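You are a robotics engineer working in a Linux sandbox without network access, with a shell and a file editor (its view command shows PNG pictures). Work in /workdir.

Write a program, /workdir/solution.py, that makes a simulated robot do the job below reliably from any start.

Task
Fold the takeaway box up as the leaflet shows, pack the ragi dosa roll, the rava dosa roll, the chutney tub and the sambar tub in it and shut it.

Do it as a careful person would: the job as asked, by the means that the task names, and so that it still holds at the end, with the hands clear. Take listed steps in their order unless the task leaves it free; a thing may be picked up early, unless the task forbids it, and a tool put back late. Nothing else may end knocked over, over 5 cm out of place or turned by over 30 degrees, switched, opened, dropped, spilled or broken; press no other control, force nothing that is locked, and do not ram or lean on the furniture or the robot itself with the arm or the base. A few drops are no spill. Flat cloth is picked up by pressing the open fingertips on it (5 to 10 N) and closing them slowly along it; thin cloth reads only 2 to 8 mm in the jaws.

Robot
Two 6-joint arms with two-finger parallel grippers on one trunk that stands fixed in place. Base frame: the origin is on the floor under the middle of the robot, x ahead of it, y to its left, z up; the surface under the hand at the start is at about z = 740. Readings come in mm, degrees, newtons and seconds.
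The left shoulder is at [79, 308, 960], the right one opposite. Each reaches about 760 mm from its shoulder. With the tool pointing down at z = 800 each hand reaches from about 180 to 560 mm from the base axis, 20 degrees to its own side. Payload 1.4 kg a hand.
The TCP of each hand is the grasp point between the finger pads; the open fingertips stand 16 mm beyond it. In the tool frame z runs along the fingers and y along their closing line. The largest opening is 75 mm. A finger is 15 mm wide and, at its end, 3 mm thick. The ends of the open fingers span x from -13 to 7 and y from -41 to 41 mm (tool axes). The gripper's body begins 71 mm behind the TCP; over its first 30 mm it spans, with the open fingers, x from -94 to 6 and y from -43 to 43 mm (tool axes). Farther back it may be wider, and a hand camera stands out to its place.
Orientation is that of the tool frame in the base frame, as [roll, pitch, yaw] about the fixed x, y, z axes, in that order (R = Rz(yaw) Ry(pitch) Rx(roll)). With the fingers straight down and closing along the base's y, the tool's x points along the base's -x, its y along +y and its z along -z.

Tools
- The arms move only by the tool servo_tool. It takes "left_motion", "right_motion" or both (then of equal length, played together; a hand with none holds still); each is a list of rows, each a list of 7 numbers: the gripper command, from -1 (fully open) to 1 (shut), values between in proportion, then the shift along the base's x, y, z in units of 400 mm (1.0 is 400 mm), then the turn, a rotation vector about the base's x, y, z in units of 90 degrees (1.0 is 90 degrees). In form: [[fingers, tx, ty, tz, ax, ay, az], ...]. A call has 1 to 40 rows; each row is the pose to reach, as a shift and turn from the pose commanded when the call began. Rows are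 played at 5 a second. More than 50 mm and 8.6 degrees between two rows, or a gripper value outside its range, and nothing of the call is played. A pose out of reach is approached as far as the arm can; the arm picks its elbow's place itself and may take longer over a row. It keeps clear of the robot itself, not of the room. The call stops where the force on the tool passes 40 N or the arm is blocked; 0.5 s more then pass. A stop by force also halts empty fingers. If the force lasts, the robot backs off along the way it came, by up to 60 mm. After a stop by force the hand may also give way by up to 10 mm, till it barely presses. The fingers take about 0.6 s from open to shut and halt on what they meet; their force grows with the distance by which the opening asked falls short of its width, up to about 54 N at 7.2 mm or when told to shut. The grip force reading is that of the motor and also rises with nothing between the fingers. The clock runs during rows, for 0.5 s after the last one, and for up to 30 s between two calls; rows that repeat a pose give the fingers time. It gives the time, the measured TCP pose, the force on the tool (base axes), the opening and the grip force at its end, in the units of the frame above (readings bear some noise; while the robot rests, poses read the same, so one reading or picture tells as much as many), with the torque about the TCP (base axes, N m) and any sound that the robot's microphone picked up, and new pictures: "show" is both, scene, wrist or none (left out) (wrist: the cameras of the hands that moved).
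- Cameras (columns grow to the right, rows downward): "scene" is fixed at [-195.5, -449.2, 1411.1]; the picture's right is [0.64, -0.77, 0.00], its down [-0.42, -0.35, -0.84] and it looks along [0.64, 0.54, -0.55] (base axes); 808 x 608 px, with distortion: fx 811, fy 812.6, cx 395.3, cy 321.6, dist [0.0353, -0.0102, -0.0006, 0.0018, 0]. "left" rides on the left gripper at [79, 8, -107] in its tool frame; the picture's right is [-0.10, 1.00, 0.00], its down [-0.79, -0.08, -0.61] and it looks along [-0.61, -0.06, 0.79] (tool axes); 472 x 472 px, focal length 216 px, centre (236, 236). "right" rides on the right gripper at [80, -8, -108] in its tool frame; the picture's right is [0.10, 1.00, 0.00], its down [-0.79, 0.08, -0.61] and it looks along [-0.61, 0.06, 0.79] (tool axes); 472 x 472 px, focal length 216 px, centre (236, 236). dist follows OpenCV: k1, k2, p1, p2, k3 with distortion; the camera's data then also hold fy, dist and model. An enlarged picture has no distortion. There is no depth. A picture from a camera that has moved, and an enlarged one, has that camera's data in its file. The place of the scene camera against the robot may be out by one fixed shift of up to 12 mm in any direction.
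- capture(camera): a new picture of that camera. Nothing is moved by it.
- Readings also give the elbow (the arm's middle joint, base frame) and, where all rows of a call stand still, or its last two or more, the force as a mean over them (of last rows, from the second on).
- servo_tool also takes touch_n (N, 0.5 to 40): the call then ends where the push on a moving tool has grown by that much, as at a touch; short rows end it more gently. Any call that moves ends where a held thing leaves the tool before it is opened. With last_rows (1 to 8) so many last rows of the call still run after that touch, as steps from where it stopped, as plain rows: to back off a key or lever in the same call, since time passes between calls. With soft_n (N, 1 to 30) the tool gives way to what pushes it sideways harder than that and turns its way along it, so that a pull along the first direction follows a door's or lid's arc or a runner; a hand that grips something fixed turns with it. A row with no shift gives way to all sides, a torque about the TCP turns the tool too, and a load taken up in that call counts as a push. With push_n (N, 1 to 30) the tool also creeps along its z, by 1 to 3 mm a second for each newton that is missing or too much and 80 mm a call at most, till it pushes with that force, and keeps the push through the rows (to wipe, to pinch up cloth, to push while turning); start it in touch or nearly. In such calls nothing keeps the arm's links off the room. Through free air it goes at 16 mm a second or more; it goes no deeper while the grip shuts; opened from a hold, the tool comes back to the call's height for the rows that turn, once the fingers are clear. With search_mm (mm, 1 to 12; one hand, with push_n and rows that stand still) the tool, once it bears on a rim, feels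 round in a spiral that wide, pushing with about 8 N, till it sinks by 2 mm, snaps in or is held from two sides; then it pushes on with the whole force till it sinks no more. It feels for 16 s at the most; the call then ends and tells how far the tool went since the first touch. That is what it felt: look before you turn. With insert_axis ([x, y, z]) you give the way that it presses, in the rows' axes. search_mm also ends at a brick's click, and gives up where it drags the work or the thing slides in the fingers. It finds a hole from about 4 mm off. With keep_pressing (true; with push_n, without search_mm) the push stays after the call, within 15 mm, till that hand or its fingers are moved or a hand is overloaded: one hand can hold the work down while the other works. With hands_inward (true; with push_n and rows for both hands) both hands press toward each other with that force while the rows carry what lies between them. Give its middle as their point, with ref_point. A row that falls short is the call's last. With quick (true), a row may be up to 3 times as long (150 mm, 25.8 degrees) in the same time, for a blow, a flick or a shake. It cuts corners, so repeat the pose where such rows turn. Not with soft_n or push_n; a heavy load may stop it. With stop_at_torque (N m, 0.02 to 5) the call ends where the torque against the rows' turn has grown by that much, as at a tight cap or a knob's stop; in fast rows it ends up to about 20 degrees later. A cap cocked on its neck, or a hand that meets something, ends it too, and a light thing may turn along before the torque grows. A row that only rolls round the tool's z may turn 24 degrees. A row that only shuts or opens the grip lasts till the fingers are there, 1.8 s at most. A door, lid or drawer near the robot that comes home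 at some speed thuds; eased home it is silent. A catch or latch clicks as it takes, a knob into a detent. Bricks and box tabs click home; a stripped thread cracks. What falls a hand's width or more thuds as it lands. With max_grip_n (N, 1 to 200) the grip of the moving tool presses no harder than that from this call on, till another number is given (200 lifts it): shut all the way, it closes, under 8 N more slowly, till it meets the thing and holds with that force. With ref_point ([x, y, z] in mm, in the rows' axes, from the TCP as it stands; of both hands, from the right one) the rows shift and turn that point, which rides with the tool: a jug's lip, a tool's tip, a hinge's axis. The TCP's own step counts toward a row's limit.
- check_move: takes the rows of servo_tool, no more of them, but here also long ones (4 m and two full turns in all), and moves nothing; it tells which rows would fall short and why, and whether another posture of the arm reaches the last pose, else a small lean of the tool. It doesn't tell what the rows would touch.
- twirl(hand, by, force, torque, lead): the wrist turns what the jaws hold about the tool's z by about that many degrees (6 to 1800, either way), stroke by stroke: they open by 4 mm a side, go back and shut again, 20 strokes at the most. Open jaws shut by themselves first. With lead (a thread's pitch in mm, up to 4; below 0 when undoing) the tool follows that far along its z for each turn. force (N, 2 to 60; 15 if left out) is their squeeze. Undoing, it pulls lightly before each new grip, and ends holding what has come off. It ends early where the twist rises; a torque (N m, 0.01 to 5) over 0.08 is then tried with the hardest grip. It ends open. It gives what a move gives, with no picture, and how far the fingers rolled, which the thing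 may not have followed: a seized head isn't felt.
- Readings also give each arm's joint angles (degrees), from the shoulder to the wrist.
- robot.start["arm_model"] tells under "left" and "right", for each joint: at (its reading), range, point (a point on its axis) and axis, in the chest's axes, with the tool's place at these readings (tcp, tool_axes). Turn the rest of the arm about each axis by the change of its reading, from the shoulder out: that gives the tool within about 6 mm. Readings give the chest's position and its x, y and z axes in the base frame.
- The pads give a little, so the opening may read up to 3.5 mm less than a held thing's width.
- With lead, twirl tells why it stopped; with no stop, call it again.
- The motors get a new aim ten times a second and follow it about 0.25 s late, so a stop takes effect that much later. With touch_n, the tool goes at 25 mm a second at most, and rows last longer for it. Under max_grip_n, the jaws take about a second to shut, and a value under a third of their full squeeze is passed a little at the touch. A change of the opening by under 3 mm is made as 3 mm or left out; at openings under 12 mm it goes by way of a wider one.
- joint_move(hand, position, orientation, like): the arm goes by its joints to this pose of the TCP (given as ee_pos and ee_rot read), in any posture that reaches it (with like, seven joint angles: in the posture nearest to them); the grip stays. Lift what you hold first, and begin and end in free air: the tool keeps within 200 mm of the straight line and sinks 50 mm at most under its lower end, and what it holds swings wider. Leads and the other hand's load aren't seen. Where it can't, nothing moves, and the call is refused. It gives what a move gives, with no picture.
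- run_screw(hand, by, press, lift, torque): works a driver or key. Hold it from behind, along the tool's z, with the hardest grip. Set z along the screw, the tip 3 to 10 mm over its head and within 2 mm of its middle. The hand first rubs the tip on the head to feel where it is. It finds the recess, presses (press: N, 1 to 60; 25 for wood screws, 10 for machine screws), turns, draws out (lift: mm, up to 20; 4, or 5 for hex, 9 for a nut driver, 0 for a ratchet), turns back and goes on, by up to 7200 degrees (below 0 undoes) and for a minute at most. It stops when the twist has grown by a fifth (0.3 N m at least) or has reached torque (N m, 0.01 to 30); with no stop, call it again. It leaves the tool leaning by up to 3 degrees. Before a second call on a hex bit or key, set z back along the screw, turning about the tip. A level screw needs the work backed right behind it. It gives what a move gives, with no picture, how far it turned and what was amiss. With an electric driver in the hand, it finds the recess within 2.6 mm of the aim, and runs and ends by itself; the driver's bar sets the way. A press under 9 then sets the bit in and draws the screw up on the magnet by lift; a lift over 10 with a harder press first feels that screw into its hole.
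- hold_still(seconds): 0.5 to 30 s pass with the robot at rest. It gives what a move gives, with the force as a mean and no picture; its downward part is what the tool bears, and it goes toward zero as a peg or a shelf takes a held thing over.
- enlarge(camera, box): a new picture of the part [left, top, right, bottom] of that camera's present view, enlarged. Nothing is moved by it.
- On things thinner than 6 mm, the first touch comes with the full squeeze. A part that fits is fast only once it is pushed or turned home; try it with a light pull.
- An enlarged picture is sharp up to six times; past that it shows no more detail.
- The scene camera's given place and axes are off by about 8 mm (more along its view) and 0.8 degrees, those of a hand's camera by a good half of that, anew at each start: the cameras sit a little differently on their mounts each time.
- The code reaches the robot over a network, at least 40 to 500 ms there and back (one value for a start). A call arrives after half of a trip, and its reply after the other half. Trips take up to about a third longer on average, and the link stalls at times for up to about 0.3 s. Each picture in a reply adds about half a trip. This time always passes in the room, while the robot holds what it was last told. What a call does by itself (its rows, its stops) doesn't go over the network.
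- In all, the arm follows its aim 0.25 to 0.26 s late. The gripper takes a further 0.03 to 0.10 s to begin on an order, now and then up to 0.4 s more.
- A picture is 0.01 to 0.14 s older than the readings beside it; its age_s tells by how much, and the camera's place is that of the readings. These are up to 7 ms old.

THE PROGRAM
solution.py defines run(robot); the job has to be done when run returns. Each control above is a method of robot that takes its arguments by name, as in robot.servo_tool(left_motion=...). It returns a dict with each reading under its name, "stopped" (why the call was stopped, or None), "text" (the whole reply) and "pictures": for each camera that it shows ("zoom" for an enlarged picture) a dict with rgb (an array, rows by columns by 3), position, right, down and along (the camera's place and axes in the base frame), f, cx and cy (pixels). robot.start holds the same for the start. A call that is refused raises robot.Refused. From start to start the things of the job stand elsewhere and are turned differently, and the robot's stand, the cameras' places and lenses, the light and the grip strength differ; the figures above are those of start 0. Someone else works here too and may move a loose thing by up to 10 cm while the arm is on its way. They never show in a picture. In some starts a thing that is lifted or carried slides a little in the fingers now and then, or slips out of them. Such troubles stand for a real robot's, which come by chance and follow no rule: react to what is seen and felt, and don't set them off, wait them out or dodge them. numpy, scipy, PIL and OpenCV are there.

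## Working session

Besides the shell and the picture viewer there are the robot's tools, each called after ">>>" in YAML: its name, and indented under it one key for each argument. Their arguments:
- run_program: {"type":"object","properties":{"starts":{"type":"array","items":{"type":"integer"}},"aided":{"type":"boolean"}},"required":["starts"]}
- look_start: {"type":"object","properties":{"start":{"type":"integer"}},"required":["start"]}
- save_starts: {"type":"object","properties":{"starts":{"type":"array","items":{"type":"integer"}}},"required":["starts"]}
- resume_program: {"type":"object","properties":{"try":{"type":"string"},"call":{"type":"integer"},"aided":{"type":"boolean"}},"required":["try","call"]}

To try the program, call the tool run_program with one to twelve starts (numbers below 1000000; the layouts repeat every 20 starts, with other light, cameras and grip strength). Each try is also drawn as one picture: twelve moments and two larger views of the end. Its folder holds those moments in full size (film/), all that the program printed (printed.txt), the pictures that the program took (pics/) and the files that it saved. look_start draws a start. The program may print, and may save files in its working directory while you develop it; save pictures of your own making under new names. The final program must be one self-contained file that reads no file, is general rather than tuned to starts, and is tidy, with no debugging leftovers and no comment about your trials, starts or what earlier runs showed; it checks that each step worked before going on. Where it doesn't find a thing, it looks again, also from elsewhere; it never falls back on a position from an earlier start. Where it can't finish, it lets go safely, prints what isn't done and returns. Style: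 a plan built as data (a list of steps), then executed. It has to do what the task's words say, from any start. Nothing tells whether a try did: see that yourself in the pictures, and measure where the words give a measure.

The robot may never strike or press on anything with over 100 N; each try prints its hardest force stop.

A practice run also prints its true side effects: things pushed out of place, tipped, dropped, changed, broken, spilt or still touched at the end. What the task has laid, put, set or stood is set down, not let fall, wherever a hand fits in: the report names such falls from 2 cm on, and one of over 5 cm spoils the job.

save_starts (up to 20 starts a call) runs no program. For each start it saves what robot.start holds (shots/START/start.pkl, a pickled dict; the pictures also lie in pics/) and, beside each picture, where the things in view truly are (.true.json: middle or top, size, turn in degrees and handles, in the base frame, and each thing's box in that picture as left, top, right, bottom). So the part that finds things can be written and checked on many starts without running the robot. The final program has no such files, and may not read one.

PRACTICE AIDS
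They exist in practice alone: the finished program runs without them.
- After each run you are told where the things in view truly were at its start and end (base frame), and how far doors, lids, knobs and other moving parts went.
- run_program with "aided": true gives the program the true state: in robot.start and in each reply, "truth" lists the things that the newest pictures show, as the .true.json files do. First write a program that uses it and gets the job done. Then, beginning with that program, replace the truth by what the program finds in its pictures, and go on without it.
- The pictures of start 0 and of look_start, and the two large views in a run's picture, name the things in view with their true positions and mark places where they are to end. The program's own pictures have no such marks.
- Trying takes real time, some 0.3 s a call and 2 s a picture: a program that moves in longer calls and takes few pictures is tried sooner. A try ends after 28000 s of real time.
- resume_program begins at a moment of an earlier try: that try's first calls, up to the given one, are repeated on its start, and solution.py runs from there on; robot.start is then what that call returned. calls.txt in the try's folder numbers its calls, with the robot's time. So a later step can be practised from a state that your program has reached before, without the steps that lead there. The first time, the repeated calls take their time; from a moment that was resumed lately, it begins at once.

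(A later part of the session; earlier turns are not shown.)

```bash
cd /workdir && sed -n 1,520p s/f_ops.py
```

```text
# ----------------------------------------------------------- moving the box

def glide(box, goal, lags=(1, 1, 1)):
    """Poses (x, y, yaw) from where the box stands to a goal; what has a greater lag changes later on the way."""
    change = np.array([*(goal[:2] - box.origin[:2]), wrap(goal[2] - box.yaw)])
    count = int(max(norm(change[:2]) / 18, abs(change[2]) / 5) * max(lags) ** 0.5) + 2
    return box.place + np.linspace(0, 1, count)[:, None] ** lags * change


def way_round(cell, box, goal, least, straight):
    """The lags of a glide that leaves the box so much room, or None."""
    for lags in [(1, 1, 1)] + [(4, 1, 4), (1, 1, 4), (4, 1, 1), (4, 4, 1), (1, 4, 1), (1, 4, 4)] * (not straight):
        if cell.free(box, glide(box, goal, lags)).min() >= least:
            return lags
    return None


class Carry:
    """Slide the box over the table by one of its standing walls."""

    def __init__(self, cell, box, goal, lags):
        self.cell, self.goal, self.lags = cell, goal, lags
        walls = [(f"{side} side", v) for side in SIDES.values() for v in (0, -35, 35) if box.angles[f"{side} side"] > 65]
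        if box.angles["inner wall"] > 80:
            walls += [("front wall", u) for u in (0, -35, 35)]
        motion = [box.change_to(box.moved(*pose))[::-1] for pose in glide(box, goal, lags)]
        self.grip = WallGrip(cell, box, HANDS, walls, motion)
        self.margin = self.grip.margin

    def run(self):
        cell, grip = self.cell, self.grip
        grip.take()
        changes = [cell.box.change_to(cell.box.moved(*pose)) for pose in glide(cell.box, self.goal, self.lags)]
        cell.arms.go(grip.hand, *((spin @ grip.tip + shift + UP, spin @ grip.R) for shift, spin in changes), rest=1)
        cell.box = cell.box.moved(*self.goal)
        grip.let_go()


class Drag:
    """Slide the flat blank over the table under the fingertips; it cannot be turned this way."""
    WEIGHT = 12.0

    def __init__(self, cell, box, goal):
        self.cell, self.goal, self.shift = cell, goal, np.array([*(goal[:2] - box.origin[:2]), 0])
        self.tip = box.at(0, 60, CARD)
        R, lean = fan((0, 15, 28))
        options = []
        for hand in HANDS:
            margin = np.minimum.reduce([body(hand, self.tip + offset + UP * z, R, 0)[1]
                                        for offset in (0, self.shift) for z in (-10, 90)])
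            score = np.minimum(margin, 40) - 0.5 * lean
            options.append((score.max(), margin[np.argmax(score)], hand, R[np.argmax(score)]))
        _, self.margin, self.hand, self.R = max(options, key=lambda option: option[0])

    def run(self):
        cell, arms, hand = self.cell, self.cell.arms, self.hand
        cell.travel(hand, self.tip + UP * 90, self.R, 0)
        cell.confirm(hand)
        arms.go(hand, (self.tip + UP * 8,), step=20)
        arms.go(hand, pushing(hand, self.tip - UP * 2, self.R, -5 * UP), step=5, rest=1)
        start = arms.pose(hand)[0]
        force = self.WEIGHT * (0.45 * unit(self.shift) - UP)
        shares = np.linspace(0, 1, int(norm(self.shift) / 14) + 2)
        arms.go(hand, pushing(hand, start, self.R, -self.WEIGHT * UP),
                *(pushing(hand, start + self.shift * k, self.R, force) for k in shares), step=15, rest=1)
        end = arms.pose(hand)[0]
        cell.box = cell.box.moved(*(cell.box.origin + end - start)[:2], cell.box.yaw)
        arms.go(hand, (end, self.R), (end + UP * 10,), (end + UP * 90,), step=16)


def arrange(cell, plan, wanted):
    """Plan a piece of work, after bringing the box as near to a wanted (x, y, yaw) as suits it."""
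    for attempt in range(4):
        box, poses, cost = cell.box, cell.box.place[None], [0]
        flat = max(box.angles["left side"], box.angles["right side"]) < 65
        least = min(15, cell.free(box, poses)[0] - 2)
        if wanted is not None:
            x, y, yaw = (wanted[0], -wanted[1], 180 - wanted[2]) if cell.mirrored else wanted
            yaws = [box.yaw] if flat else yaw + np.arange(-50, 51, 10)
            others = np.array(list(itertools.product(x + np.arange(-80, 121, 20), y + np.arange(-240, 241, 20), yaws)))
            poses = np.vstack([poses, others[cell.free(box, others) > max(least, 8)]])
            cost = np.hypot(norm((poses[:, :2] - [x, y]) * [1.5, 1]), 3 * wrap(poses[:, 2] - yaw))
            cost[0] -= 60 + 100 * attempt
        best = (0, None, None, None)
        for rank, index in enumerate(np.argsort(cost)[:500]):
            if rank > 160 and best[0] > 5:
                break
            work, part = plan(box.moved(*poses[index]))
            margin, shift = work.margin + (4 if index == 0 else 0), None
            if index and margin > best[0]:
                lags = way_round(cell, box, poses[index], min(least, 6), flat)
                if lags is None:
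                    continue
                shift = Drag(cell, box, poses[index]) if flat else Carry(cell, box, poses[index], lags)
                margin = min(margin, shift.margin + 6)
            if margin > best[0]:
                best = (margin, work, part, shift)
            if margin >= GOOD:
                break
        margin, work, part, shift = best
        note("arrange", part, box.place, float(margin), shift and shift.goal, quiet=True)
        if work is None:
            break
        if shift:
            shift.run()
            cell.park()
        if not (shift and flat):
            return work, part
        cell.survey()
    raise Trouble("there is no place for the box where the hands can do this")


# ----------------------------------------------------------------- folding

class SideFold:
    """Pry a side wall off the table by its edge and press it right over, so that it springs back upright."""
    KEY_ROWS = [(-62, 90, 8, OPEN, 0, 0), (-62, 0, 8, OPEN, 0, 0), (-52, 0, 8, OPEN, 13, 0), (-30, 35, 8, OPEN, 9, 0),
                (0, 45, 8, 40, 6, 0), (46, 15, 8, 25, 4, -20)]

    def __init__(self, cell, box, name):
        self.cell, self.name, self.margin = cell, name, -100.0
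        s = self.s = signs(name)[0]
        self.ears = [f"{SIDES[s]} {end} ear" for end in ENDS.values()]
        self.loose = [{name: range(0, 111, 4)}] + [{ear: range(-80, 31, 5)} for ear in self.ears]
        tree, options = cell.tree(), []
        for hand, v, camera in itertools.product(HANDS, (0, -25, 25, -50, 50), (1, -1)):
            lane = Lane(cell, hand, box.at(s * SIDE_U, v), -s * box.U, camera)
            work, margin = lane.judge(self.KEY_ROWS, tree)
            on_table = lane.point(-75, 0)[0] - cell.table_edge
            options.append((min(margin, on_table + 10), v, lane, work))
        for margin, v, lane, work in sorted(options, key=lambda option: -min(option[0], 40))[:6]:
            if margin <= max(self.margin, 0):
                continue
            holder = OTHER[lane.hand]
            toward = np.sign((SHOULDER[holder] - box.origin) @ box.V)
            spots = [(s * u, v + toward * dv) for u, dv in ((0, 30), (0, 42), (-12, 42), (0, 54)) if abs(v + toward * dv) < 85]
            hold = Hold(cell, box, holder, spots, work, 20, push=lane.inward * 8)
            if min(margin, hold.margin) > self.margin:
                self.margin, self.lane, self.hold, self.v = min(margin, hold.margin), lane, hold, v
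            if self.margin > 28:
                break

    def press_edge(self, angle, push):
        """Bring the pad against the wall's edge; tells where that edge is."""
        lane = self.lane
        height, down = max(WALL * sin(angle) - 9, 0), -3 * (angle < 10)
        lane.stroke([(-WALL * cos(angle) - 12, height + z, 8, OPEN, 0, down) for z in (3, 0)], step=14, rest=1)
        lane.put(-WALL * cos(angle), height, 8, OPEN, (3, down))
        for share in (0.55, 1):
            lane.put(lane.where()[0], height, 8, OPEN, (push * share, down), step=14)
            if lane.where()[0] > 16 - WALL * cos(angle):
                self.back_off()
                raise Trouble("the finger rode over the wall's edge")
        return lane.where()[0]

    def back_off(self):
        x, z = self.lane.where()
        self.lane.stroke([(x, z + 3, 8, OPEN, 0, 0), (-67, max(z + 3, 20), 8, OPEN, 0, 0)], step=20)

    def pry(self):
        """A brisk lift by friction, after which the edge stays clear of the table."""
        x = self.press_edge(0, 13)
        rows = [(x + WALL * (1 - cos(a)), WALL * sin(a), 8, OPEN, 13, lift) for a, lift in ((5, 3), (13, 3), (22, 2), (30, 1))]
        self.lane.stroke(rows + rows[-1:] + [(x, 27, 8, OPEN, 0, 0), (-66, 22, 8, OPEN, 0, 0)], step=22)

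    def lift(self, start):
        """Carry the edge up by friction till the wall is steep enough to be pushed."""
        lane = self.lane
        x = self.press_edge(start, 12)
        for before, angle in itertools.pairwise([start] + [a for a in (25, 42) if a > start]):
            lane.put(lane.where()[0] + WALL * (cos(before) - cos(angle)), WALL * sin(angle) - 8, 8, OPEN, (12, 0))
            if lane.where()[0] > x + WALL * (cos(start) - cos(angle)) + 28:
                self.back_off()
                raise Trouble("the finger slipped off the wall's edge")

    def run(self):
        cell, lane = self.cell, self.lane
        self.hold.down()
        cell.travel(lane.hand, *lane.pose(-62, 90, 8, OPEN), OPEN)
        cell.confirm(lane.hand)
        lane.crease, lane.inward, lane.hold = cell.box.at(self.s * SIDE_U, self.v), -self.s * cell.box.U, self.hold
        lane.feel_table(-64, 8, OPEN)
        angle = cell.box.angles[self.name]
        if angle < 7:
            self.pry()
            angle = 9
        if angle < 42:
            self.lift(angle)
        for a in (55, 75, 95, 112, 126):
            lane.track(-44 * cos(a) - 1.5, 44 * sin(a), 8, OPEN if a < 80 else 40, (0, -4), (9, 2))
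        for x, z in ((36, 33), (43, 26), (46, 19), (46, 14), (46, 14)):
            lane.track(x, z, 8, 25, (2, -20), (4, 0))
        for a in (150, 125, 105, 88):
            lane.put(-45 * cos(a) - 3, 45 * sin(a) + 2, 8, 25)
        lane.put(-12, 46, 8, 45)
        lane.put(-12, 90, 8, 45, step=25)
        cell.box = cell.box.folded({self.name: 90, **dict.fromkeys(self.ears, -40)})
        self.hold.off()


class GripFold:
    """Grip a panel, turn it far over its crease, bring it back to square and let go."""

    def __init__(self, cell, box, name, goal, grips, schedules, spots, weight):
        """grips: (point, tool axes) on the flat panel; schedules: first and last angles of the other creases."""
        self.cell, self.name, self.margin = cell, name, -100.0
        self.loose = [{other: box.angles[other] + np.arange(-24, 25, 4) for other in schedules[0]}, {name: range(-60, 121, 4)}]
        start, clutter, options = box.angles[name], cell.tree(), []
        for schedule, ahead in itertools.product(schedules, (0, 14)):
            angles = np.r_[np.arange(start + ahead, goal - 4, 8), goal]
            states = [{other: first + (last - first) * k for other, (first, last) in schedule.items()} | {name: angle}
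                      for angle, k in zip(angles, np.linspace(0, 1, len(angles)))]
            frames = self.frames(box, states)
            for hand, grip in itertools.product(HANDS, grips):
                tips, R = self.poses(frames, grip)
                balls, margin = body(hand, tips, R, CARD)
                before, ready = body(hand, tips[0] - np.outer((0, 50), R[0, :, 2]), R[[0, 0]], 48)
                margin = np.minimum.accumulate(np.minimum(margin + 8, 2 * clearance(balls, clutter)))
                count = np.sum(margin > GOOD) - 1
                if ready.min() > 4 and count > 2 and angles[count - 1] > min(start + 60, goal - 13):
                    least = min(margin[count], ready.min() + 10)
                    score = angles[count - 1] + min(least, 30) - 0.3 * ahead
                    options.append((score, least, hand, grip, states[:count], np.concatenate([balls[:count + 1:2], before])))
        for _, margin, hand, grip, states, work in sorted(options, key=lambda option: -option[0])[:5]:
            hold = Hold(cell, box, OTHER[hand], spots, work, weight, [box.folded(states[1]), box.folded(states[-1])])
            if min(margin, hold.margin) > self.margin:
                self.margin, self.hand, self.grip, self.states, self.hold = min(margin, hold.margin), hand, grip, states, hold
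            if self.margin >= GOOD:
                break

    def frames(self, box, states):
        """The panel as it stands now, turned as in the first state; then the panel in each state."""
        frames = [box.folded(state).frame(self.name) for state in states]
        return [(*box.frame(self.name), frames[0][1])] + [(shift, axes, axes) for shift, axes in frames]

    @staticmethod
    def poses(frames, grip):
        shifts, axes, facing = map(np.array, zip(*frames))
        return shifts + axes[..., :2] @ grip[0], facing @ grip[1]

    def way(self, states):
        return list(zip(*self.poses(self.frames(self.cell.box, states), self.grip)))

    def run(self):
        cell, arms, hand, name = self.cell, self.cell.arms, self.hand, self.name
        self.hold.down()
        tip, R = self.way(self.states)[0]
        cell.travel(hand, tip - 50 * R[:, 2], R, 48)
        cell.confirm(hand, *self.states[0])
        over, first, *way = self.way(self.states)
        arms.go(hand, over, (None, None, 16), first, step=18, rest=1)
        arms.go(hand, (None, None, 0), rest=3)
        if not 0.8 < arms.width(hand) < 7:
            raise Trouble(f"the {name} is not in the jaws")
        note(name, hand, self.states[0], self.states[-1], self.margin, true_angles(), quiet=True)
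        arms.go(hand, *way, step=15, rest=8)
        note("  top", arms.width(hand), true_angles(), quiet=True)
        settled = max(0.62 * (self.states[-1][name] - 12), self.states[0][name])
        back = [state for state in self.states[::-1] if state[name] > settled + 3]
        back.append({**(back or self.states)[-1], name: settled})
        way = self.way(back)[1:]
        arms.go(hand, *way, step=15)
        arms.go(hand, (None, None, 30), rest=3)
        tip, R = way[-1]
        arms.go(hand, (tip - 55 * R[:, 2],), step=20)
        cell.box = cell.box.folded({name: settled})
        self.hold.off()


def ear_fold(cell, box, name):
    s, t = signs(name)
    down = np.array([-s, 0.0, 0])
    grips = [(np.array([s * (SIDE_U + 32), t * (EAR_V + 40 + 4 * camera)]), aim(down, np.array([0, t * camera, 0.0])))
             for camera in (1, -1)]
    spots = [(s * u, t * v) for u, v in ((0, -20), (-25, -20), (0, -50), (-30, -50), (-40, 30))]
    return GripFold(cell, box, name, 163, grips, [{f"{SIDES[s]} side": (90, 90)}], spots, 12)


def wing_fold(cell, box, name):
    s = signs(name)[0]
    out, down = np.array([s, 0.0, 0]), np.array([0, -1.0, 0])
    grips = [(np.array([s * (WING_U + 33), 296.0]), aim(mix(down, -out, slant), camera * out))
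             for camera, slant in ((1, 20), (1, 30), (-1, 5))]
    a, b = box.angles["back wall"], box.angles["lid"]
    schedules = [{"back wall": (a + first, a + last), "lid": (b + first / 2, b + last / 2)}
                 for first, last in ((0, 0), (0, 20), (14, 20), (14, 36))]
    spots = [(-s * u, v) for u, v in ((40, -30), (55, -50), (20, -55), (55, 0))]
    return GripFold(cell, box, name, 150, grips, schedules, spots, 16)


def flap_fold(cell, box, name):
    down, across = np.array([0, -1.0, 0]), np.array([1.0, 0, 0])
    grips = [(np.array([camera * u, FLAP_V + 22]), aim(mix(down, across, -0.6 * camera * u), camera * across))
             for camera in (1, -1) for u in (0, 25, 40)]  # off the middle, the fingers' broad side faces away from the wing
    a, b = box.angles["back wall"], box.angles["lid"]
    schedules = [{"back wall": (a + first, a - last), "lid": (b + first / 2, b - last / 2)}
                 for first in (0, 20) for last in (4, 10)]
    spots = [(u, v) for u in (-55, 55) for v in (-50, 0, 50)]
    return GripFold(cell, box, name, 124, grips, schedules, spots, 18)


class FrontFold:
    """Raise the front wall, roll the inner wall over the ears and press its tabs home."""
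    KEY_ROWS = [(-135, 60, 50, 0, 0, 0), (-135, 8, 50, 0, 0, 0), (-60, 24, 50, 0, 6, 0), (-3, 48, 35, 0, 6, 0),
                (-30, 45, 35, 52, 4, -6), (0, 22, 0, 30, 8, -8), (0, 11, 0, 30, 8, -15), (3, 54, 0, 0, 0, -22)]
    loose = [FRONT_CREASES]

    def __init__(self, cell, box, name):
        self.cell, self.margin = cell, -100.0
        tree = cell.tree()
        tipped = turn(box.U, -2.5)
        raised = [(np.eye(3), 0 * UP), (tipped, box.origin - tipped @ box.origin + UP * 38)]
        for hand, u, camera in itertools.product(HANDS, (0, -20, 20), (1, -1)):
            lane = Lane(cell, hand, box.at(u, -END_V), box.V, camera)
            work, margin = lane.judge(self.KEY_ROWS, tree)
            margin = min(margin, 30 - abs(u) / 4)
            if margin <= max(self.margin, 0):
                continue
            hold = Hold(cell, box, OTHER[hand], [(u, v) for v in (20, 35, 50, 65)], work, 18, push=box.V * 6)
            walls = [(f"{side} side", v) for side in SIDES.values() for v in (-30, 10)]
            grip = WallGrip(cell, box, [OTHER[hand]], walls, raised, work[:3])
            if min(margin, hold.margin, grip.margin) > self.margin:
                self.margin, self.lane, self.u = min(margin, hold.margin, grip.margin), lane, u
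                self.hold, self.grip = hold, grip

    def get_under(self):
        """The other hand lifts the box by a side, so that the finger can slip under the front."""
        cell, lane, grip = self.cell, self.lane, self.grip
        lane.feel_table(-135, 50, 0)
        lane.put(-135, 7, 50, 0)
        grip.take()
        lane.crease[:2], lane.inward = cell.box.at(self.u, -END_V)[:2], cell.box.V
        tipped = turn(cell.box.U, -2.5) @ grip.R
        cell.arms.go(grip.hand, (grip.tip + UP * 38, tipped), step=10, rest=1)
        lane.put(-97, 7, 50, 0, step=15)
        cell.arms.go(grip.hand, (grip.tip + UP * 9, tipped), step=8)
        grip.let_go()

    def run(self):
        cell, lane = self.cell, self.lane
        cell.travel(lane.hand, *lane.pose(-135, 60, 50, 0), 0)
        cell.confirm(lane.hand)
        lane.crease, lane.inward = cell.box.at(self.u, -END_V), cell.box.V
        self.get_under()
        self.hold.down(sure=SURE / 2)  # the box is propped up on the finger
        lane.crease[:2], lane.inward, lane.hold = cell.box.at(self.u, -END_V)[:2], cell.box.V, self.hold
        for x, z, lean in ((-92, 17, 50), (-84, 24, 50), (-72, 24, 50), (-60, 24, 50), (-48, 24, 50), (-39, 29, 47), (-29, 36, 43), (-19, 41, 38),
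                           (-11, 45, 35), (-7, 48, 35)):
            lane.track(x, z, lean, 0, (2, -2), (9, 6))
        lane.hold = None
        for x, z, lean, width in ((-8, 64, 35, 0), (0, 82, 35, 20), (10, 83, 35, 52), (20, 78, 35, 52), (28, 68, 33, 52),
                                  (32, 57, 30, 52), (32, 46, 26, 50), (28, 36, 21, 43)):
            lane.track(x, z, lean, width, (0, -9), (4, 1), finger=1)
        for z, lean, width in ((22, 14, 36), (22, 4, 31), (17, 0, 30), (13, 0, 30), (13, 0, 30)):
            lane.track(-3, z, lean, width, (5, -22), (7, -4), rest=1)
        for width in (22, 14, 0, 0):
            lane.put(-2, max(lane.where()[1], 13), 0, width, (4, -3), rest=2)
        if cell.arms.width(lane.hand) > 12:
            raise Trouble("the inner wall does not go down")
        x, z = lane.where() + [cell.arms.width(lane.hand) / 2, 0]
        for sunk, squeeze in enumerate((28, 20, 14, 10)):
            if cell.arms.clicks < 2:
                lane.put(x, z - sunk, 0, 0, (0, -19), rest=2, max_grip_n=squeeze)
        lane.put(x, z, 0, 0)
        lane.put(x - 11, 13, 0, 22, rest=2, max_grip_n=200)
        lane.put(x - 11, 75, 0, 22, step=20)
        lane.put(x, 75, 0, 0, rest=2)
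        lane.put(x, 55, 0, 0)
        for push in (5, 12, 18):
            lane.put(x, max(lane.where()[1], 48), 0, 0, (0, -push), rest=2)
        lane.put(x, 62, 0, 0)
        lane.put(x, 100, 0, 0, step=25)
        note("clicks", cell.arms.clicks, quiet=True)
        cell.box = cell.box.folded(dict.fromkeys([*FRONT_CREASES, "left front ear", "right front ear"], 90))
        self.hold.off()


class BackFold:
    """Tilt the tray, set a finger under the lid near its hinge and lower the tray; then push the lid on over."""
    TILT, REACH = 40, 112
    APPROACH = [(-335, 90, 50), (-265, 100, 60), (-190, 115, 68)]
    RAISING = [(40, 36, 72), (32, 42, 70), (22, 48, 68), (11, 54, 66), (0, 60, 62), (0, 72, 58), (0, 84, 55), (0, 95, 52)]
    CLOSING = [(25, 120, 50), (37, 120, 45), (48, 116, 40), (58, 110, 35), (68, 104, 30), (78, 98, 30)]
    loose = [BACK_CREASES]

    def __init__(self, cell, box, name):
        self.cell, self.margin = cell, -100.0
        tree = cell.tree()
        rows = [*self.APPROACH, *(self.raising(*state) for state in self.RAISING), *map(self.closing, self.CLOSING)]
        motion = [self.tilted(box, angle) for angle in (0, self.TILT / 2, self.TILT)]
        for hand, u, camera in itertools.product(HANDS, (0, -25, 25), (1, -1)):
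            lane = Lane(cell, hand, box.at(u, END_V), -box.V, camera)
            work, margin = lane.judge([(*row, 0, 3, 0) for row in rows], tree)
            margin = min(margin, 30 - abs(u) / 4)
            if margin <= max(self.margin, 0):
                continue
            grip = WallGrip(cell, box, [OTHER[hand]], [("front wall", u)], motion, work[:len(rows) - 3])
            if min(margin, grip.margin) > self.margin:
                self.margin, self.lane, self.grip, self.u = min(margin, grip.margin), lane, grip, u

    @staticmethod
    def tilted(box, angle):
        spin, pivot = turn(box.U, angle), box.at(0, -END_V)
        return spin, pivot - spin @ pivot

    def raising(self, tilt, rise, lean):
        return (2 * END_V * (1 - cos(tilt)) - self.REACH * cos(rise) - 4, 2 * END_V * sin(tilt) + self.REACH * sin(rise), lean)

    @staticmethod
    def closing(state):
        angle, along, lean = state
        return along * sin(angle) - 2, 56 + along * cos(angle), lean

    def run(self):
        cell, arms, lane, grip = self.cell, self.cell.arms, self.lane, self.grip
        grip.take()
        box = cell.box
        lane.crease, lane.inward = box.at(self.u, END_V), -box.V
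        cell.travel(lane.hand, *lane.pose(*self.APPROACH[0], 0), 0)

        def holder(tilt, push=0 * UP, at=None):
            spin, shift = self.tilted(box, tilt)
            return pushing(grip.hand, spin @ grip.tip + shift, spin @ grip.R, push, at)

        def push(x, z, lean, tilt, rise, newtons):
            force = newtons * mix(UP, lane.inward, rise)
            arms.move({lane.hand: [pushing(lane.hand, *lane.pose(x, z, lean, 0), force)],
                       grip.hand: [holder(tilt, -force, lane.point(x, z))]}, step=20)
            trace(lane, -1)

        arms.go(grip.hand, *(holder(tilt) for tilt in np.linspace(0, self.TILT, 9)), step=20)
        lane.stroke([(*row, 0, 0, 0) for row in self.APPROACH[1:]], step=30)
        for i, (tilt, rise, lean) in enumerate(self.RAISING):
            push(*self.raising(tilt, rise, lean), tilt, rise, min(2 * i, 4))
        for state in self.CLOSING[:2]:
            push(*self.closing(state), 0, 90 + state[0], 3)
        arms.go(grip.hand, (grip.tip, grip.R))
        arms.go(grip.hand, (None, None, 44), rest=2)
        away = grip.tip + UP * 42
        arms.go(grip.hand, (away - box.V * 12,), (away - box.V * 70,), step=15)
        for state in self.CLOSING[2:]:
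            lane.put(*self.closing(state), 0, (1, -3), step=15)
        lane.stroke([(*self.closing(state), 0, 0, -3) for state in self.CLOSING[-2:1:-1]], step=25)
        arms.go(grip.hand, (away - box.V * 12, None, 70), (grip.tip - box.V * 12,), (grip.tip - box.V * 4, None, 0), step=20, rest=3)
        lane.stroke([(x, z, 50, 0, 0, 0) for x, z in ((60, 150), (20, 170), (-30, 175), (-90, 175), (-130, 190))], step=30)
        grip.let_go()
        cell.box = box.folded({"back wall": 43, "lid": 35})


# ----------------------------------------------------------------- packing

PLACES = {"ragi dosa roll": (55, 4), "rava dosa roll": (10, 4), "chutney tub": (-46, 40), "sambar tub": (-46, -33)}


def misplacement(cell, name):
    """How far a thing is from its place in the box, where it leaves room for the rest, the wings and the flap."""
    if name not in cell.packed:
        return 1000.0
    du, dv, yaw = np.subtract(cell.packed[name], (*PLACES[name], 0))
    return max(abs(du) + 70 * abs(sin(yaw)) * ("roll" in name), 0.7 * abs(dv))


class Pack:
    """Take a roll or a tub and set it down at its place in the box; a roll is to lie along v."""
    loose = ()

    def __init__(self, cell, box, name):
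        self.cell, self.name, self.margin, best = cell, name, -100.0, -1e9
        contents = cell.contents(box)
        thing = self.thing = contents.pop(name, None) or cell.things[name]
        self.roll = "roll" in name
        self.opening, self.squeeze = (44 if name in cell.packed else 50, 4.5) if self.roll else (72, 9)
        across = thing.yaw + (np.array([0, 180]) if self.roll else np.arange(0, 360, 20))
        placed = box.yaw + (np.array([0, 180]) if self.roll else np.arange(0, 360, 30))
        leans, cants = (0, 12, -12, 24, -24, 36, -36, 46, -46), (0, 12, -12, 24, -24) if self.roll else (0,)
        across, placed, lean, cant = np.array(list(itertools.product(across, placed, leans, cants))).T

        def axes(closing):
            along = heading(closing + 90)
            return aim(mix(mix(-UP, heading(closing), cant), along, lean), along)

        R0, R1 = axes(across), axes(placed)
        height = np.maximum(overhang(R0) + 3 + 25 * np.abs(sin(cant)), 7)
        offset = times(height, UP) + times(8 * np.tan(np.radians(np.abs(lean))), R0[..., 2] * [1, 1, 0])
        pick = thing.foot + offset
        put = box.at(*PLACES[name], CARD + 1) + np.einsum("nij,nkj,nk->ni", R1, R0, offset)
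        tree = cKDTree(np.vstack([cell.clutter(name, "platter"), box.points(without=("base",))]
                                 + [other.points for other in contents.values()]))
        for hand in HANDS:
            margin = np.full(len(R0), 40.0)
            for tips, R, width in ((pick, R0, self.opening), (self.stand_off(pick, R0), R0, self.opening),
                                   (pick + UP * 40, R0, self.opening),
                                   *((put + UP * lift, R1, thing.size[0] + 6) for lift in (0, 35, 70))):
                balls, room = body(hand, tips, R, width)
                floor = (balls[:, :, 2] - RADII)[:, BEHIND > 25].min(axis=1) - cell.level
                margin = np.minimum.reduce([margin, room + 12, 3 * clearance(balls, tree) + 12, 3 * floor])
            score = np.minimum(margin, 24) - 0.15 * np.abs(lean) - 0.4 * np.abs(cant)
            i = np.argmax(score)
            if score[i] > best:
                best, self.margin, self.hand = score[i], margin[i], hand
                self.pick, self.put = (pick[i], R0[i]), (put[i], R1[i])

    @staticmethod
    def stand_off(tip, R):
        return tip + 30 * (UP - R[..., 2])

    def take(self):
        cell, arms, hand, name, (tip, R) = self.cell, self.cell.arms, self.hand, self.name, self.pick
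        cell.travel(hand, self.stand_off(tip, R), R, self.opening)
        seen = self.thing
        for height in (32, 0):
            before = seen
            cell.things.pop(name, None), cell.packed.pop(name, None)
            seen = cell.spot(name, [cell.look(hand)]) and {**cell.things, **cell.contents()}[name]
            askew = seen and self.roll * wrap(2 * (seen.yaw - before.yaw)) / 2
            if not seen or norm(seen.foot - before.foot) > 10 + height / 2 or abs(askew) > 12:
                raise Trouble(f"the {name} is not where it was")
            tip, R = seen.foot + turn(UP, askew) @ (tip - before.foot), turn(UP, askew) @ R
            arms.go(hand, (tip + height * (UP - R[:, 2] / 4), R), step=12, rest=1)
```

```bash
cd /workdir && sed -n 520,742p s/f_ops.py; cat s/z_dev.py; cat exp.py
```

```text
            arms.go(hand, (tip + height * (UP - R[:, 2] / 4), R), step=12, rest=1)
        arms.go(hand, (None, None, 0), rest=8, max_grip_n=self.squeeze)
        note("  held", arms.width(hand), arms.reading[hand + "_finger_force"], quiet=True)
        cell.things.pop(name, None), cell.packed.pop(name, None)
        self.pick, self.load = (tip, R), (seen.points[::3] - tip) @ R
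        if not self.holding():
            raise Trouble(f"the {name} is not in the jaws")

    def holding(self):
        return abs(self.cell.arms.width(self.hand) - self.thing.size[0] + 2) < 9

    def set_down(self, tip, R):
        arms, hand = self.cell.arms, self.hand
        with contextlib.suppress(Trouble):
            arms.go(hand, (tip + UP * 12, R), step=15, carrying=True)
            arms.go(hand, (tip,), step=5, rest=1, carrying=True)
        note("  at", arms.width(hand), arms.force(hand, tip), quiet=True)
        arms.go(hand, (None, None, max(arms.width(hand), self.thing.size[0] - 5) + 9), rest=4, max_grip_n=200)
        arms.go(hand, (tip + UP * 70,), step=15)

    def carry(self, tip, R):
        cell = self.cell
        cell.arms.travel(self.hand, tip + UP * 70, R, 0, cell.tree(cell.box), cell.level, self.load)
        if not self.holding():
            raise Trouble(f"the {self.name} slipped out of the jaws")

    def run(self):
        cell, arms, hand, box, (tip, R) = self.cell, self.cell.arms, self.hand, self.cell.box, self.put
        note("pack", self.name, hand, self.margin, self.pick[1][:, 2], quiet=True)
        self.take()
        try:
            arms.go(hand, (self.pick[0] + UP * 40,), step=12, carrying=True)
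            self.carry(tip, R)
            cell.confirm(hand, held=tip + UP * 70 + self.load @ R.T)
        except Trouble:
            cell.lost = arms.pose(hand)[0] * [1, 1, 0] + UP * TABLE
            if self.holding():
                self.carry(*self.pick)
                self.set_down(*self.pick)
            raise
        shift, spin = box.change_to(cell.box)
        self.set_down(spin @ tip + shift, spin @ R)


# ---------------------------------------------------------------- shutting

def lid_turn(box):
    return box.angles["back wall"] + box.angles["lid"]


class Clamp:
    """An open hand astride an edge of the lid: one finger on the lid, the other's pad against what hangs from it."""
    AXES = fan((20, 30, 40, 50, 60, 70), range(0, 360, 15), range(0, 360, 10))[0] * [[1], [-1], [-1]]

    def __init__(self, hand, point, away, way, depths, shares):
        """way: (box, tree, gap, above) all along the work; shares: how much the hand may turn along with the lid."""
        self.hand, self.point, self.away = hand, np.array([*point, 0.0]), np.array([*away, 0.0])
        bearing = [state for state, _, gap, _ in way if gap < 0]
        self.middle, self.margin, best = (lid_turn(bearing[0]) + lid_turn(bearing[-1])) / 2, -100.0, (-1e9, None)
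        for self.width, self.share in itertools.product((52, 63, 74), shares):
            self.R = self.AXES
            for state in bearing[0], bearing[-1]:
                R, span = self.axes(state)
                depth = (span + self.pad_end(R, -self.away) - self.pad_end(R, UP))[:, 2] - CARD / 2
                self.R = self.R[(depths[0] < depth) & (span[:, 2] < depths[1]) & (span @ self.away > 0.7 * self.width)
                                & (R[..., 2] @ self.away < -0.25) & (R[:, 2, 2] > 0.25)]
            margin, swept = np.full(len(self.R), 40.0), []
            for state, tree, gap, above in way if len(self.R) else ():
                balls, room = body(hand, *self.pose(state, gap, above), self.width)
                margin = np.minimum.reduce([margin, room + 4, 3 * clearance(balls, tree, True) + 18])
                swept.append(balls)
            aside = swept and swept[-2][:, -7:, 1].mean(axis=1) * np.sign(SHOULDER[hand][1])
            for i in np.argsort(-np.minimum(margin, 24) - 0.03 * np.array(aside))[:1]:
                score = min(margin[i], 24) + 0.03 * aside[i]
                if score > best[0]:
                    best = score, (self.R[i], self.width, self.share, margin[i], np.array(swept)[:, i])
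        if best[1]:
            self.R, self.width, self.share, self.margin, self.balls = best[1]

    @staticmethod
    def pad_end(R, way):
        """From the middle of a pad's edge to the end of it that lies foremost in a direction."""
        return times(10 * np.tanh(8 * R[..., 0] @ way) - 3, R[..., 0])

    def axes(self, state):
        """The tool's axes, and the line from the finger on the lid to the other, in the lid's frame."""
        R = turn([1, 0, 0], (self.share - 1) * (lid_turn(state) - self.middle)) @ self.R
        return R, times(self.width * np.sign(R[..., 1] @ self.away), R[..., 1])

    def pose(self, state, gap, above=0):
        """The pose with one finger so high over the lid and the other so far outside the crease."""
        (R, span), (shift, axes) = self.axes(state), state.frame("lid")
        tip = self.point + gap * self.away - self.pad_end(R, -self.away) - span / 2
        tip[..., 2] = span[..., 2] / 2 - self.pad_end(R, UP)[..., 2] - CARD / 2 - above
        return shift + tip @ axes.T, axes @ R

    def row(self, state, gap, above=0, push=0):
        return (*pushing(self.hand, *self.pose(state, gap, above), state.frame("lid")[1] @ self.away * -push), self.width)

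    def short(self, arms, state, gap):
        """How far the hand stays outside a pose, and how far back along its fingers."""
        tip, R = self.pose(state, gap)
        miss = arms.pose(self.hand)[0] - tip
        return miss @ state.frame("lid")[1] @ self.away, -miss @ R[:, 2]


class Lower:
    """Lower the lid with both hands holding the wings in, till the wings are between the sides."""
    SINKING = [(76, 43), (83, 46), (88, 51), (90, 58), (90, 66)]
    SLIDE = 14.0  # how far the lid draws the box along
    loose = LID_CREASES

    def __init__(self, cell, box, name):
        self.cell, self.margin = cell, -100.0
        rising, sinking = self.states(box)
        way = [(rising[0], 34, 24), (rising[0], 24, 0), (rising[-1], 34, 24), (rising[-1], 24, 0),
               (sinking[0], -7, 0), (sinking[2], -7, 0), (sinking[-1], -7, 0), (sinking[-1], 30, 30)]
        way = [(state, cell.tree(state), gap, above) for state, gap, above in way]
        sides = {hand: int(np.sign(box.U[1] * SHOULDER[hand][1])) or 1 for hand in HANDS}

        def clamp(hand, way):
            return Clamp(hand, (sides[hand] * WING_U, LID_V + 124), (sides[hand], 0), way, (23, 40), (0, 0.35))

        for first in HANDS:
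            clamps = clamp(first, way[:2] + way[3:]), clamp(OTHER[first], way[2:])
            margin = min(clamp.margin for clamp in clamps)
            if margin > max(self.margin, 0):
                margin = min(margin, *(arm_gap(clamps[0].balls[i], clamps[1].balls[i]) + 14 for i in (-4, -3, -2)))
            if margin > self.margin:
                self.margin, self.clamps = margin, clamps
            if self.margin >= GOOD:
                break
        if self.margin > 0:
            self.margin = min(self.margin, max(Shut(cell, sinking[-1], name).margin, 0) + 6)

    def states(self, box):
        """The box on the lid's way up to where the wings are squeezed in, and on its way down from there."""
        first = np.array([box.angles["back wall"], box.angles["lid"]])
        lid = np.clip(first[1] + 9, 40, 50)
        rising = [box.folded({"back wall": a, "lid": b}) for a, b in np.linspace(first, (max(108 - lid, first[0]), lid), 5)]
        inside = rising[-1].folded({f"{side} lid wing": 100 for side in SIDES.values()})
        return rising, [inside] + [inside.moved(*(box.origin - k * self.SLIDE * box.V)[:2], box.yaw).folded({"back wall": a, "lid": b})
                                   for k, (a, b) in zip(np.linspace(0, 1, len(self.SINKING)), self.SINKING)]

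    def run(self):
        cell, arms, (first, second) = self.cell, self.cell.arms, self.clamps
        note("lower", self.margin, *[(c.hand, c.width, c.share, c.R.round(2).T.tolist()) for c in self.clamps], quiet=True)
        cell.travel(first.hand, *first.row(cell.box, 34, 24))
        cell.confirm(first.hand, "back wall", "lid")
        rising = self.states(cell.box)[0]
        arms.go(first.hand, first.row(cell.box, 34, 20), first.row(cell.box, 24, 10), *(first.row(state, 24) for state in rising), step=15)
        cell.box = rising[-1]
        cell.travel(second.hand, *second.row(cell.box, 34, 24))
        cell.confirm(second.hand)
        sinking = self.states(rising[0].moved(*cell.box.place))[1]
        arms.go(second.hand, second.row(cell.box, 24, 8), step=15)
        arms.move({c.hand: [c.row(sinking[0], 16), c.row(sinking[0], -7, 0, 7)] for c in self.clamps}, step=7, rest=1)
        for state in sinking:
            arms.move({c.hand: [c.row(state, -7, 0, 7)] for c in self.clamps}, step=10, rest=1)
            note("down", true_angles(), TRUTH.get("takeaway box", {}).get("centre"), state.place, *[np.array(c.short(arms, state, -7)) for c in self.clamps], quiet=True)
            if min(c.short(arms, state, -7)[1] for c in self.clamps) > 6:
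                break
        arms.move({c.hand: [c.row(state, 8), c.row(state, 22, 12), c.row(state, 30, 30)] for c in self.clamps}, step=10)
        cell.box = state.folded({"back wall": 87, "lid": 60, "left lid wing": 89, "right lid wing": 89})


class Shut:
    """One hand stands behind the box while the other tucks the flap in and presses the lid home."""
    loose = LID_CREASES

    def __init__(self, cell, box, name):
        self.cell, self.margin = cell, -100.0
        way = [(box, 30, 30), (self.state(box, 69, box.angles["lid flap"]), 28, 0), (self.state(box, 69), -12, 0),
               (self.state(box, 81), -12, 0), (self.state(box, 81), 10, 40)]
        way = [(state, cell.tree(state), gap, above) for state, gap, above in way]
        for u, hand in itertools.product((0, -30, 30), HANDS):
            clamp = Clamp(hand, (u, FLAP_V), (0, 1), way, (20, 28), (1,))
            if clamp.margin > max(self.margin, 0):
                hold = Hold(cell, box, OTHER[hand], [(u, END_V + CARD)], clamp.balls, 12, facing=-box.V)
                if min(clamp.margin, hold.margin) > self.margin:
                    self.margin, self.clamp, self.hold = min(clamp.margin, hold.margin), clamp, hold
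            if self.margin >= GOOD:
                break

    @staticmethod
    def state(box, lid, flap=110):
        return box.folded({"back wall": 90, "lid": lid, "lid flap": flap})

    def tuck(self):
        """Bend the flap in and lower it behind the front wall; where it lands on the wall, bend it farther."""
        arms, clamp, box = self.cell.arms, self.clamp, self.cell.box
        start, high = self.state(box, max(lid_turn(box) - 89, 69)), self.state(box, 69)
        arms.go(clamp.hand, clamp.row(box, 28, 12), clamp.row(start, 28), step=10, rest=1)
        for gap, push in ((-11, 7), (-15, 10), (-19, 13)):
            arms.go(clamp.hand, clamp.row(start, gap / 2, 0, push / 2), clamp.row(high, gap, 0, push), step=6, rest=2)
            for start in [self.state(box, lid) for lid in (73, 77, 79, 81)]:
                note("in", true_angles(), TRUTH.get("takeaway box", {}).get("centre"), np.array(clamp.short(arms, start, gap)), quiet=True)
                arms.go(clamp.hand, clamp.row(start, gap, 0, push), step=6, rest=1)
                if clamp.short(arms, start, gap)[1] > 5:
                    break
            else:
                note("in", true_angles(), TRUTH.get("takeaway box", {}).get("centre"), np.array(clamp.short(arms, start, gap)), quiet=True)
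                return arms.go(clamp.hand, clamp.row(start, 0), clamp.row(start, 10, 6), clamp.row(start, 10, 30), step=8)
        raise Trouble("the flap does not go in")

    def run(self):
        cell, arms, clamp, hand = self.cell, self.cell.arms, self.clamp, self.clamp.hand
        note("shut", self.margin, hand, clamp.point, clamp.width, clamp.R.round(2).T.tolist(), self.hold.R[:, 2].round(2).tolist(), quiet=True)
        self.hold.down()
        cell.travel(hand, *clamp.row(cell.box, 30, 30))
        cell.confirm(hand, "back wall", "lid", "lid flap")
        if lid_turn(cell.box) < 171 or cell.box.angles["lid flap"] < 80:
            self.tuck()
        R = clamp.pose(self.state(cell.box, 81), 0)[1]
        cell.box = self.state(cell.box, 90, 90)
        spot = cell.box.on("lid", (clamp.point[0], FLAP_V - 35)) + UP * (CARD / 2 + overhang(R))
        arms.go(hand, (spot + UP * 45, R, 0), rest=3)
        note("off", true_angles(), TRUTH.get("takeaway box", {}).get("centre"), quiet=True)
        arms.go(hand, (spot + UP * 8,), pushing(hand, spot, R, -5 * UP), step=6, rest=2)
        note("home", true_angles(), TRUTH.get("takeaway box", {}).get("centre"), arms.pose(hand)[0] - spot, quiet=True)
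        arms.go(hand, (spot + UP * 5, R), (spot + UP * 60,), step=12)
        self.hold.off()
        note("free", true_angles(), TRUTH.get("takeaway box", {}).get("centre"), quiet=True)
# development aids (not part of the final program)
import pickle
np.set_printoptions(precision=1, suppress=True, linewidth=200)
TRUTH, FRESH, SHOTS, LOG, DETAIL, CELLS = {}, set(), [], [], [], []
AB = lambda n: "".join(w[0] for w in n.split())


def absorb(reply):
    if "truth" in reply:
        FRESH.clear()
    for t in reply.get("truth", []):
        n = t["name"].replace("takeaway box ", ""); TRUTH[n] = t; FRESH.add(n)


def note(*words, quiet=False, same_line=False):
    f = lambda w: f"{w:.0f}" if isinstance(w, float) and abs(w) > 1 else {AB(k): round(v) for k, v in w.items()} if isinstance(w, dict) else w
    line = " ".join(str(f(w)) for w in words)
    DETAIL.append(f"[{len(LOG) + len(SHOTS)} t={CELLS[-1].arms.reading['t']:.0f}] " + line)
    if not quiet:
        print(line, end=" | " if same_line else "\n")


def true_angles():
    return " ".join(f"{AB(n)}={t['now']:.0f}" for n, t in sorted(TRUTH.items()) if n in FRESH and "now" in t and abs(t["now"]) > 1.6)


def note_box(tag, cell, views, box=None):
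    box, b = box or cell.box, TRUTH.get("takeaway box")
    miss = np.r_[box.origin[:2] - b["centre"][:2], wrap(box.yaw - b["yaw"])] if b else ""
    parts = [f"{AB(n)}={a:.0f}" + (f"({TRUTH[n]['now']:.0f})" if n in FRESH and abs(TRUTH[n]["now"] - a) > 3 else "")
             for n, a in box.angles.items() if n != "base" and (abs(a) > 3 or n in FRESH and abs(TRUTH[n]["now"]) > 3)]
    note(tag, box.place.round(), miss, [round(float(fits(box, v)), 2) for v in views], *([views[0].error] if tag == "confirm" else []), *parts, quiet=True)
    SHOTS[-1]["fit"] = (box.place, box.angles)


def trace(lane, finger):
    note("   lane %.0f,%.0f F%.0f,%.0f" % (*lane.where(finger), *lane.felt(finger)), true_angles(), quiet=True)


_play, _picture, _init = Arms.play, Cell.picture, Cell.__init__
def _logged(self, rows, *a):
    reading = self.reading
    try:
        return _play(self, rows, *a)
    finally:
        absorb(self.reading)
        LOG.append((rows, {k: v for k, v in self.reading.items() if k not in ("pictures", "text")}))
def _shot(cell, hand):
    out = _picture(cell, hand)
    SHOTS.append(dict(n=len(LOG) + len(SHOTS), args=({k: v for k, v in out[0].items() if k != "rgb"}, *out[1:]), lens=dict(cell.cameras), known=dict(TRUTH), fresh=set(FRESH), zeros={h: z.copy() for h, z in ZEROS.items()},
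                      box=cell.box and (cell.box.place, cell.box.angles), packed=dict(cell.packed)))
    return out
class Spy:
    def __init__(self, robot): self.robot = robot
    def __getattr__(self, name): return getattr(self.robot, name)
    def capture(self, **k):
        reply = self.robot.capture(**k); absorb(reply); return reply
def _made(cell, robot):
    _init(cell, Spy(robot)); CELLS.append(cell); absorb(robot.start)
Arms.play, Cell.picture, Cell.__init__ = _logged, _shot, _made


def state(cell):
    return dict(box=cell.box and (cell.box.place, cell.box.angles), things={n: (*t.foot[:2], t.yaw, t.foot[2]) for n, t in cell.things.items()}, packed=dict(cell.packed),
                fixtures=cell.fixtures, table_edge=cell.table_edge, mirrored=cell.mirrored, cameras=dict(cell.cameras), zeros={h: z.copy() for h, z in ZEROS.items()})
def restore(cell, s):
    cell.box = Box(*s["box"][0], TABLE, s["box"][1]); cell.things = {n: Thing(n, *t) for n, t in s["things"].items()}
    cell.packed, cell.fixtures, cell.table_edge, cell.cameras = dict(s["packed"]), s["fixtures"], s["table_edge"], s["cameras"]
    cell.mirrored = s["mirrored"]
    for h in HANDS: ZEROS[h][:] = s["zeros"][h]
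STATES = []
def note_state(cell, tag):
    STATES.append((len(LOG) + len(SHOTS), tag, state(cell)))


_run = run
def run(robot):
    try:
        _run(robot)
    finally:
        pickle.dump(LOG, open("log.pkl", "wb")); pickle.dump(SHOTS, open("shots.pkl", "wb")); pickle.dump(STATES, open("states.pkl", "wb"))
        open("detail.txt", "w").write("\n".join(DETAIL) + "\n")


def run(robot):
    cell = Cell(robot)
    restore(cell, [s for n, _, s in pickle.load(open("/workdir/runs/072_start6/states.pkl", "rb")) if n == 658][0])
    try:
        for step in PLAN[10:][:99]:
            carry_out(cell, step)
    except Trouble as trouble:
        print("stopped", trouble)
        cell.retreat()
```

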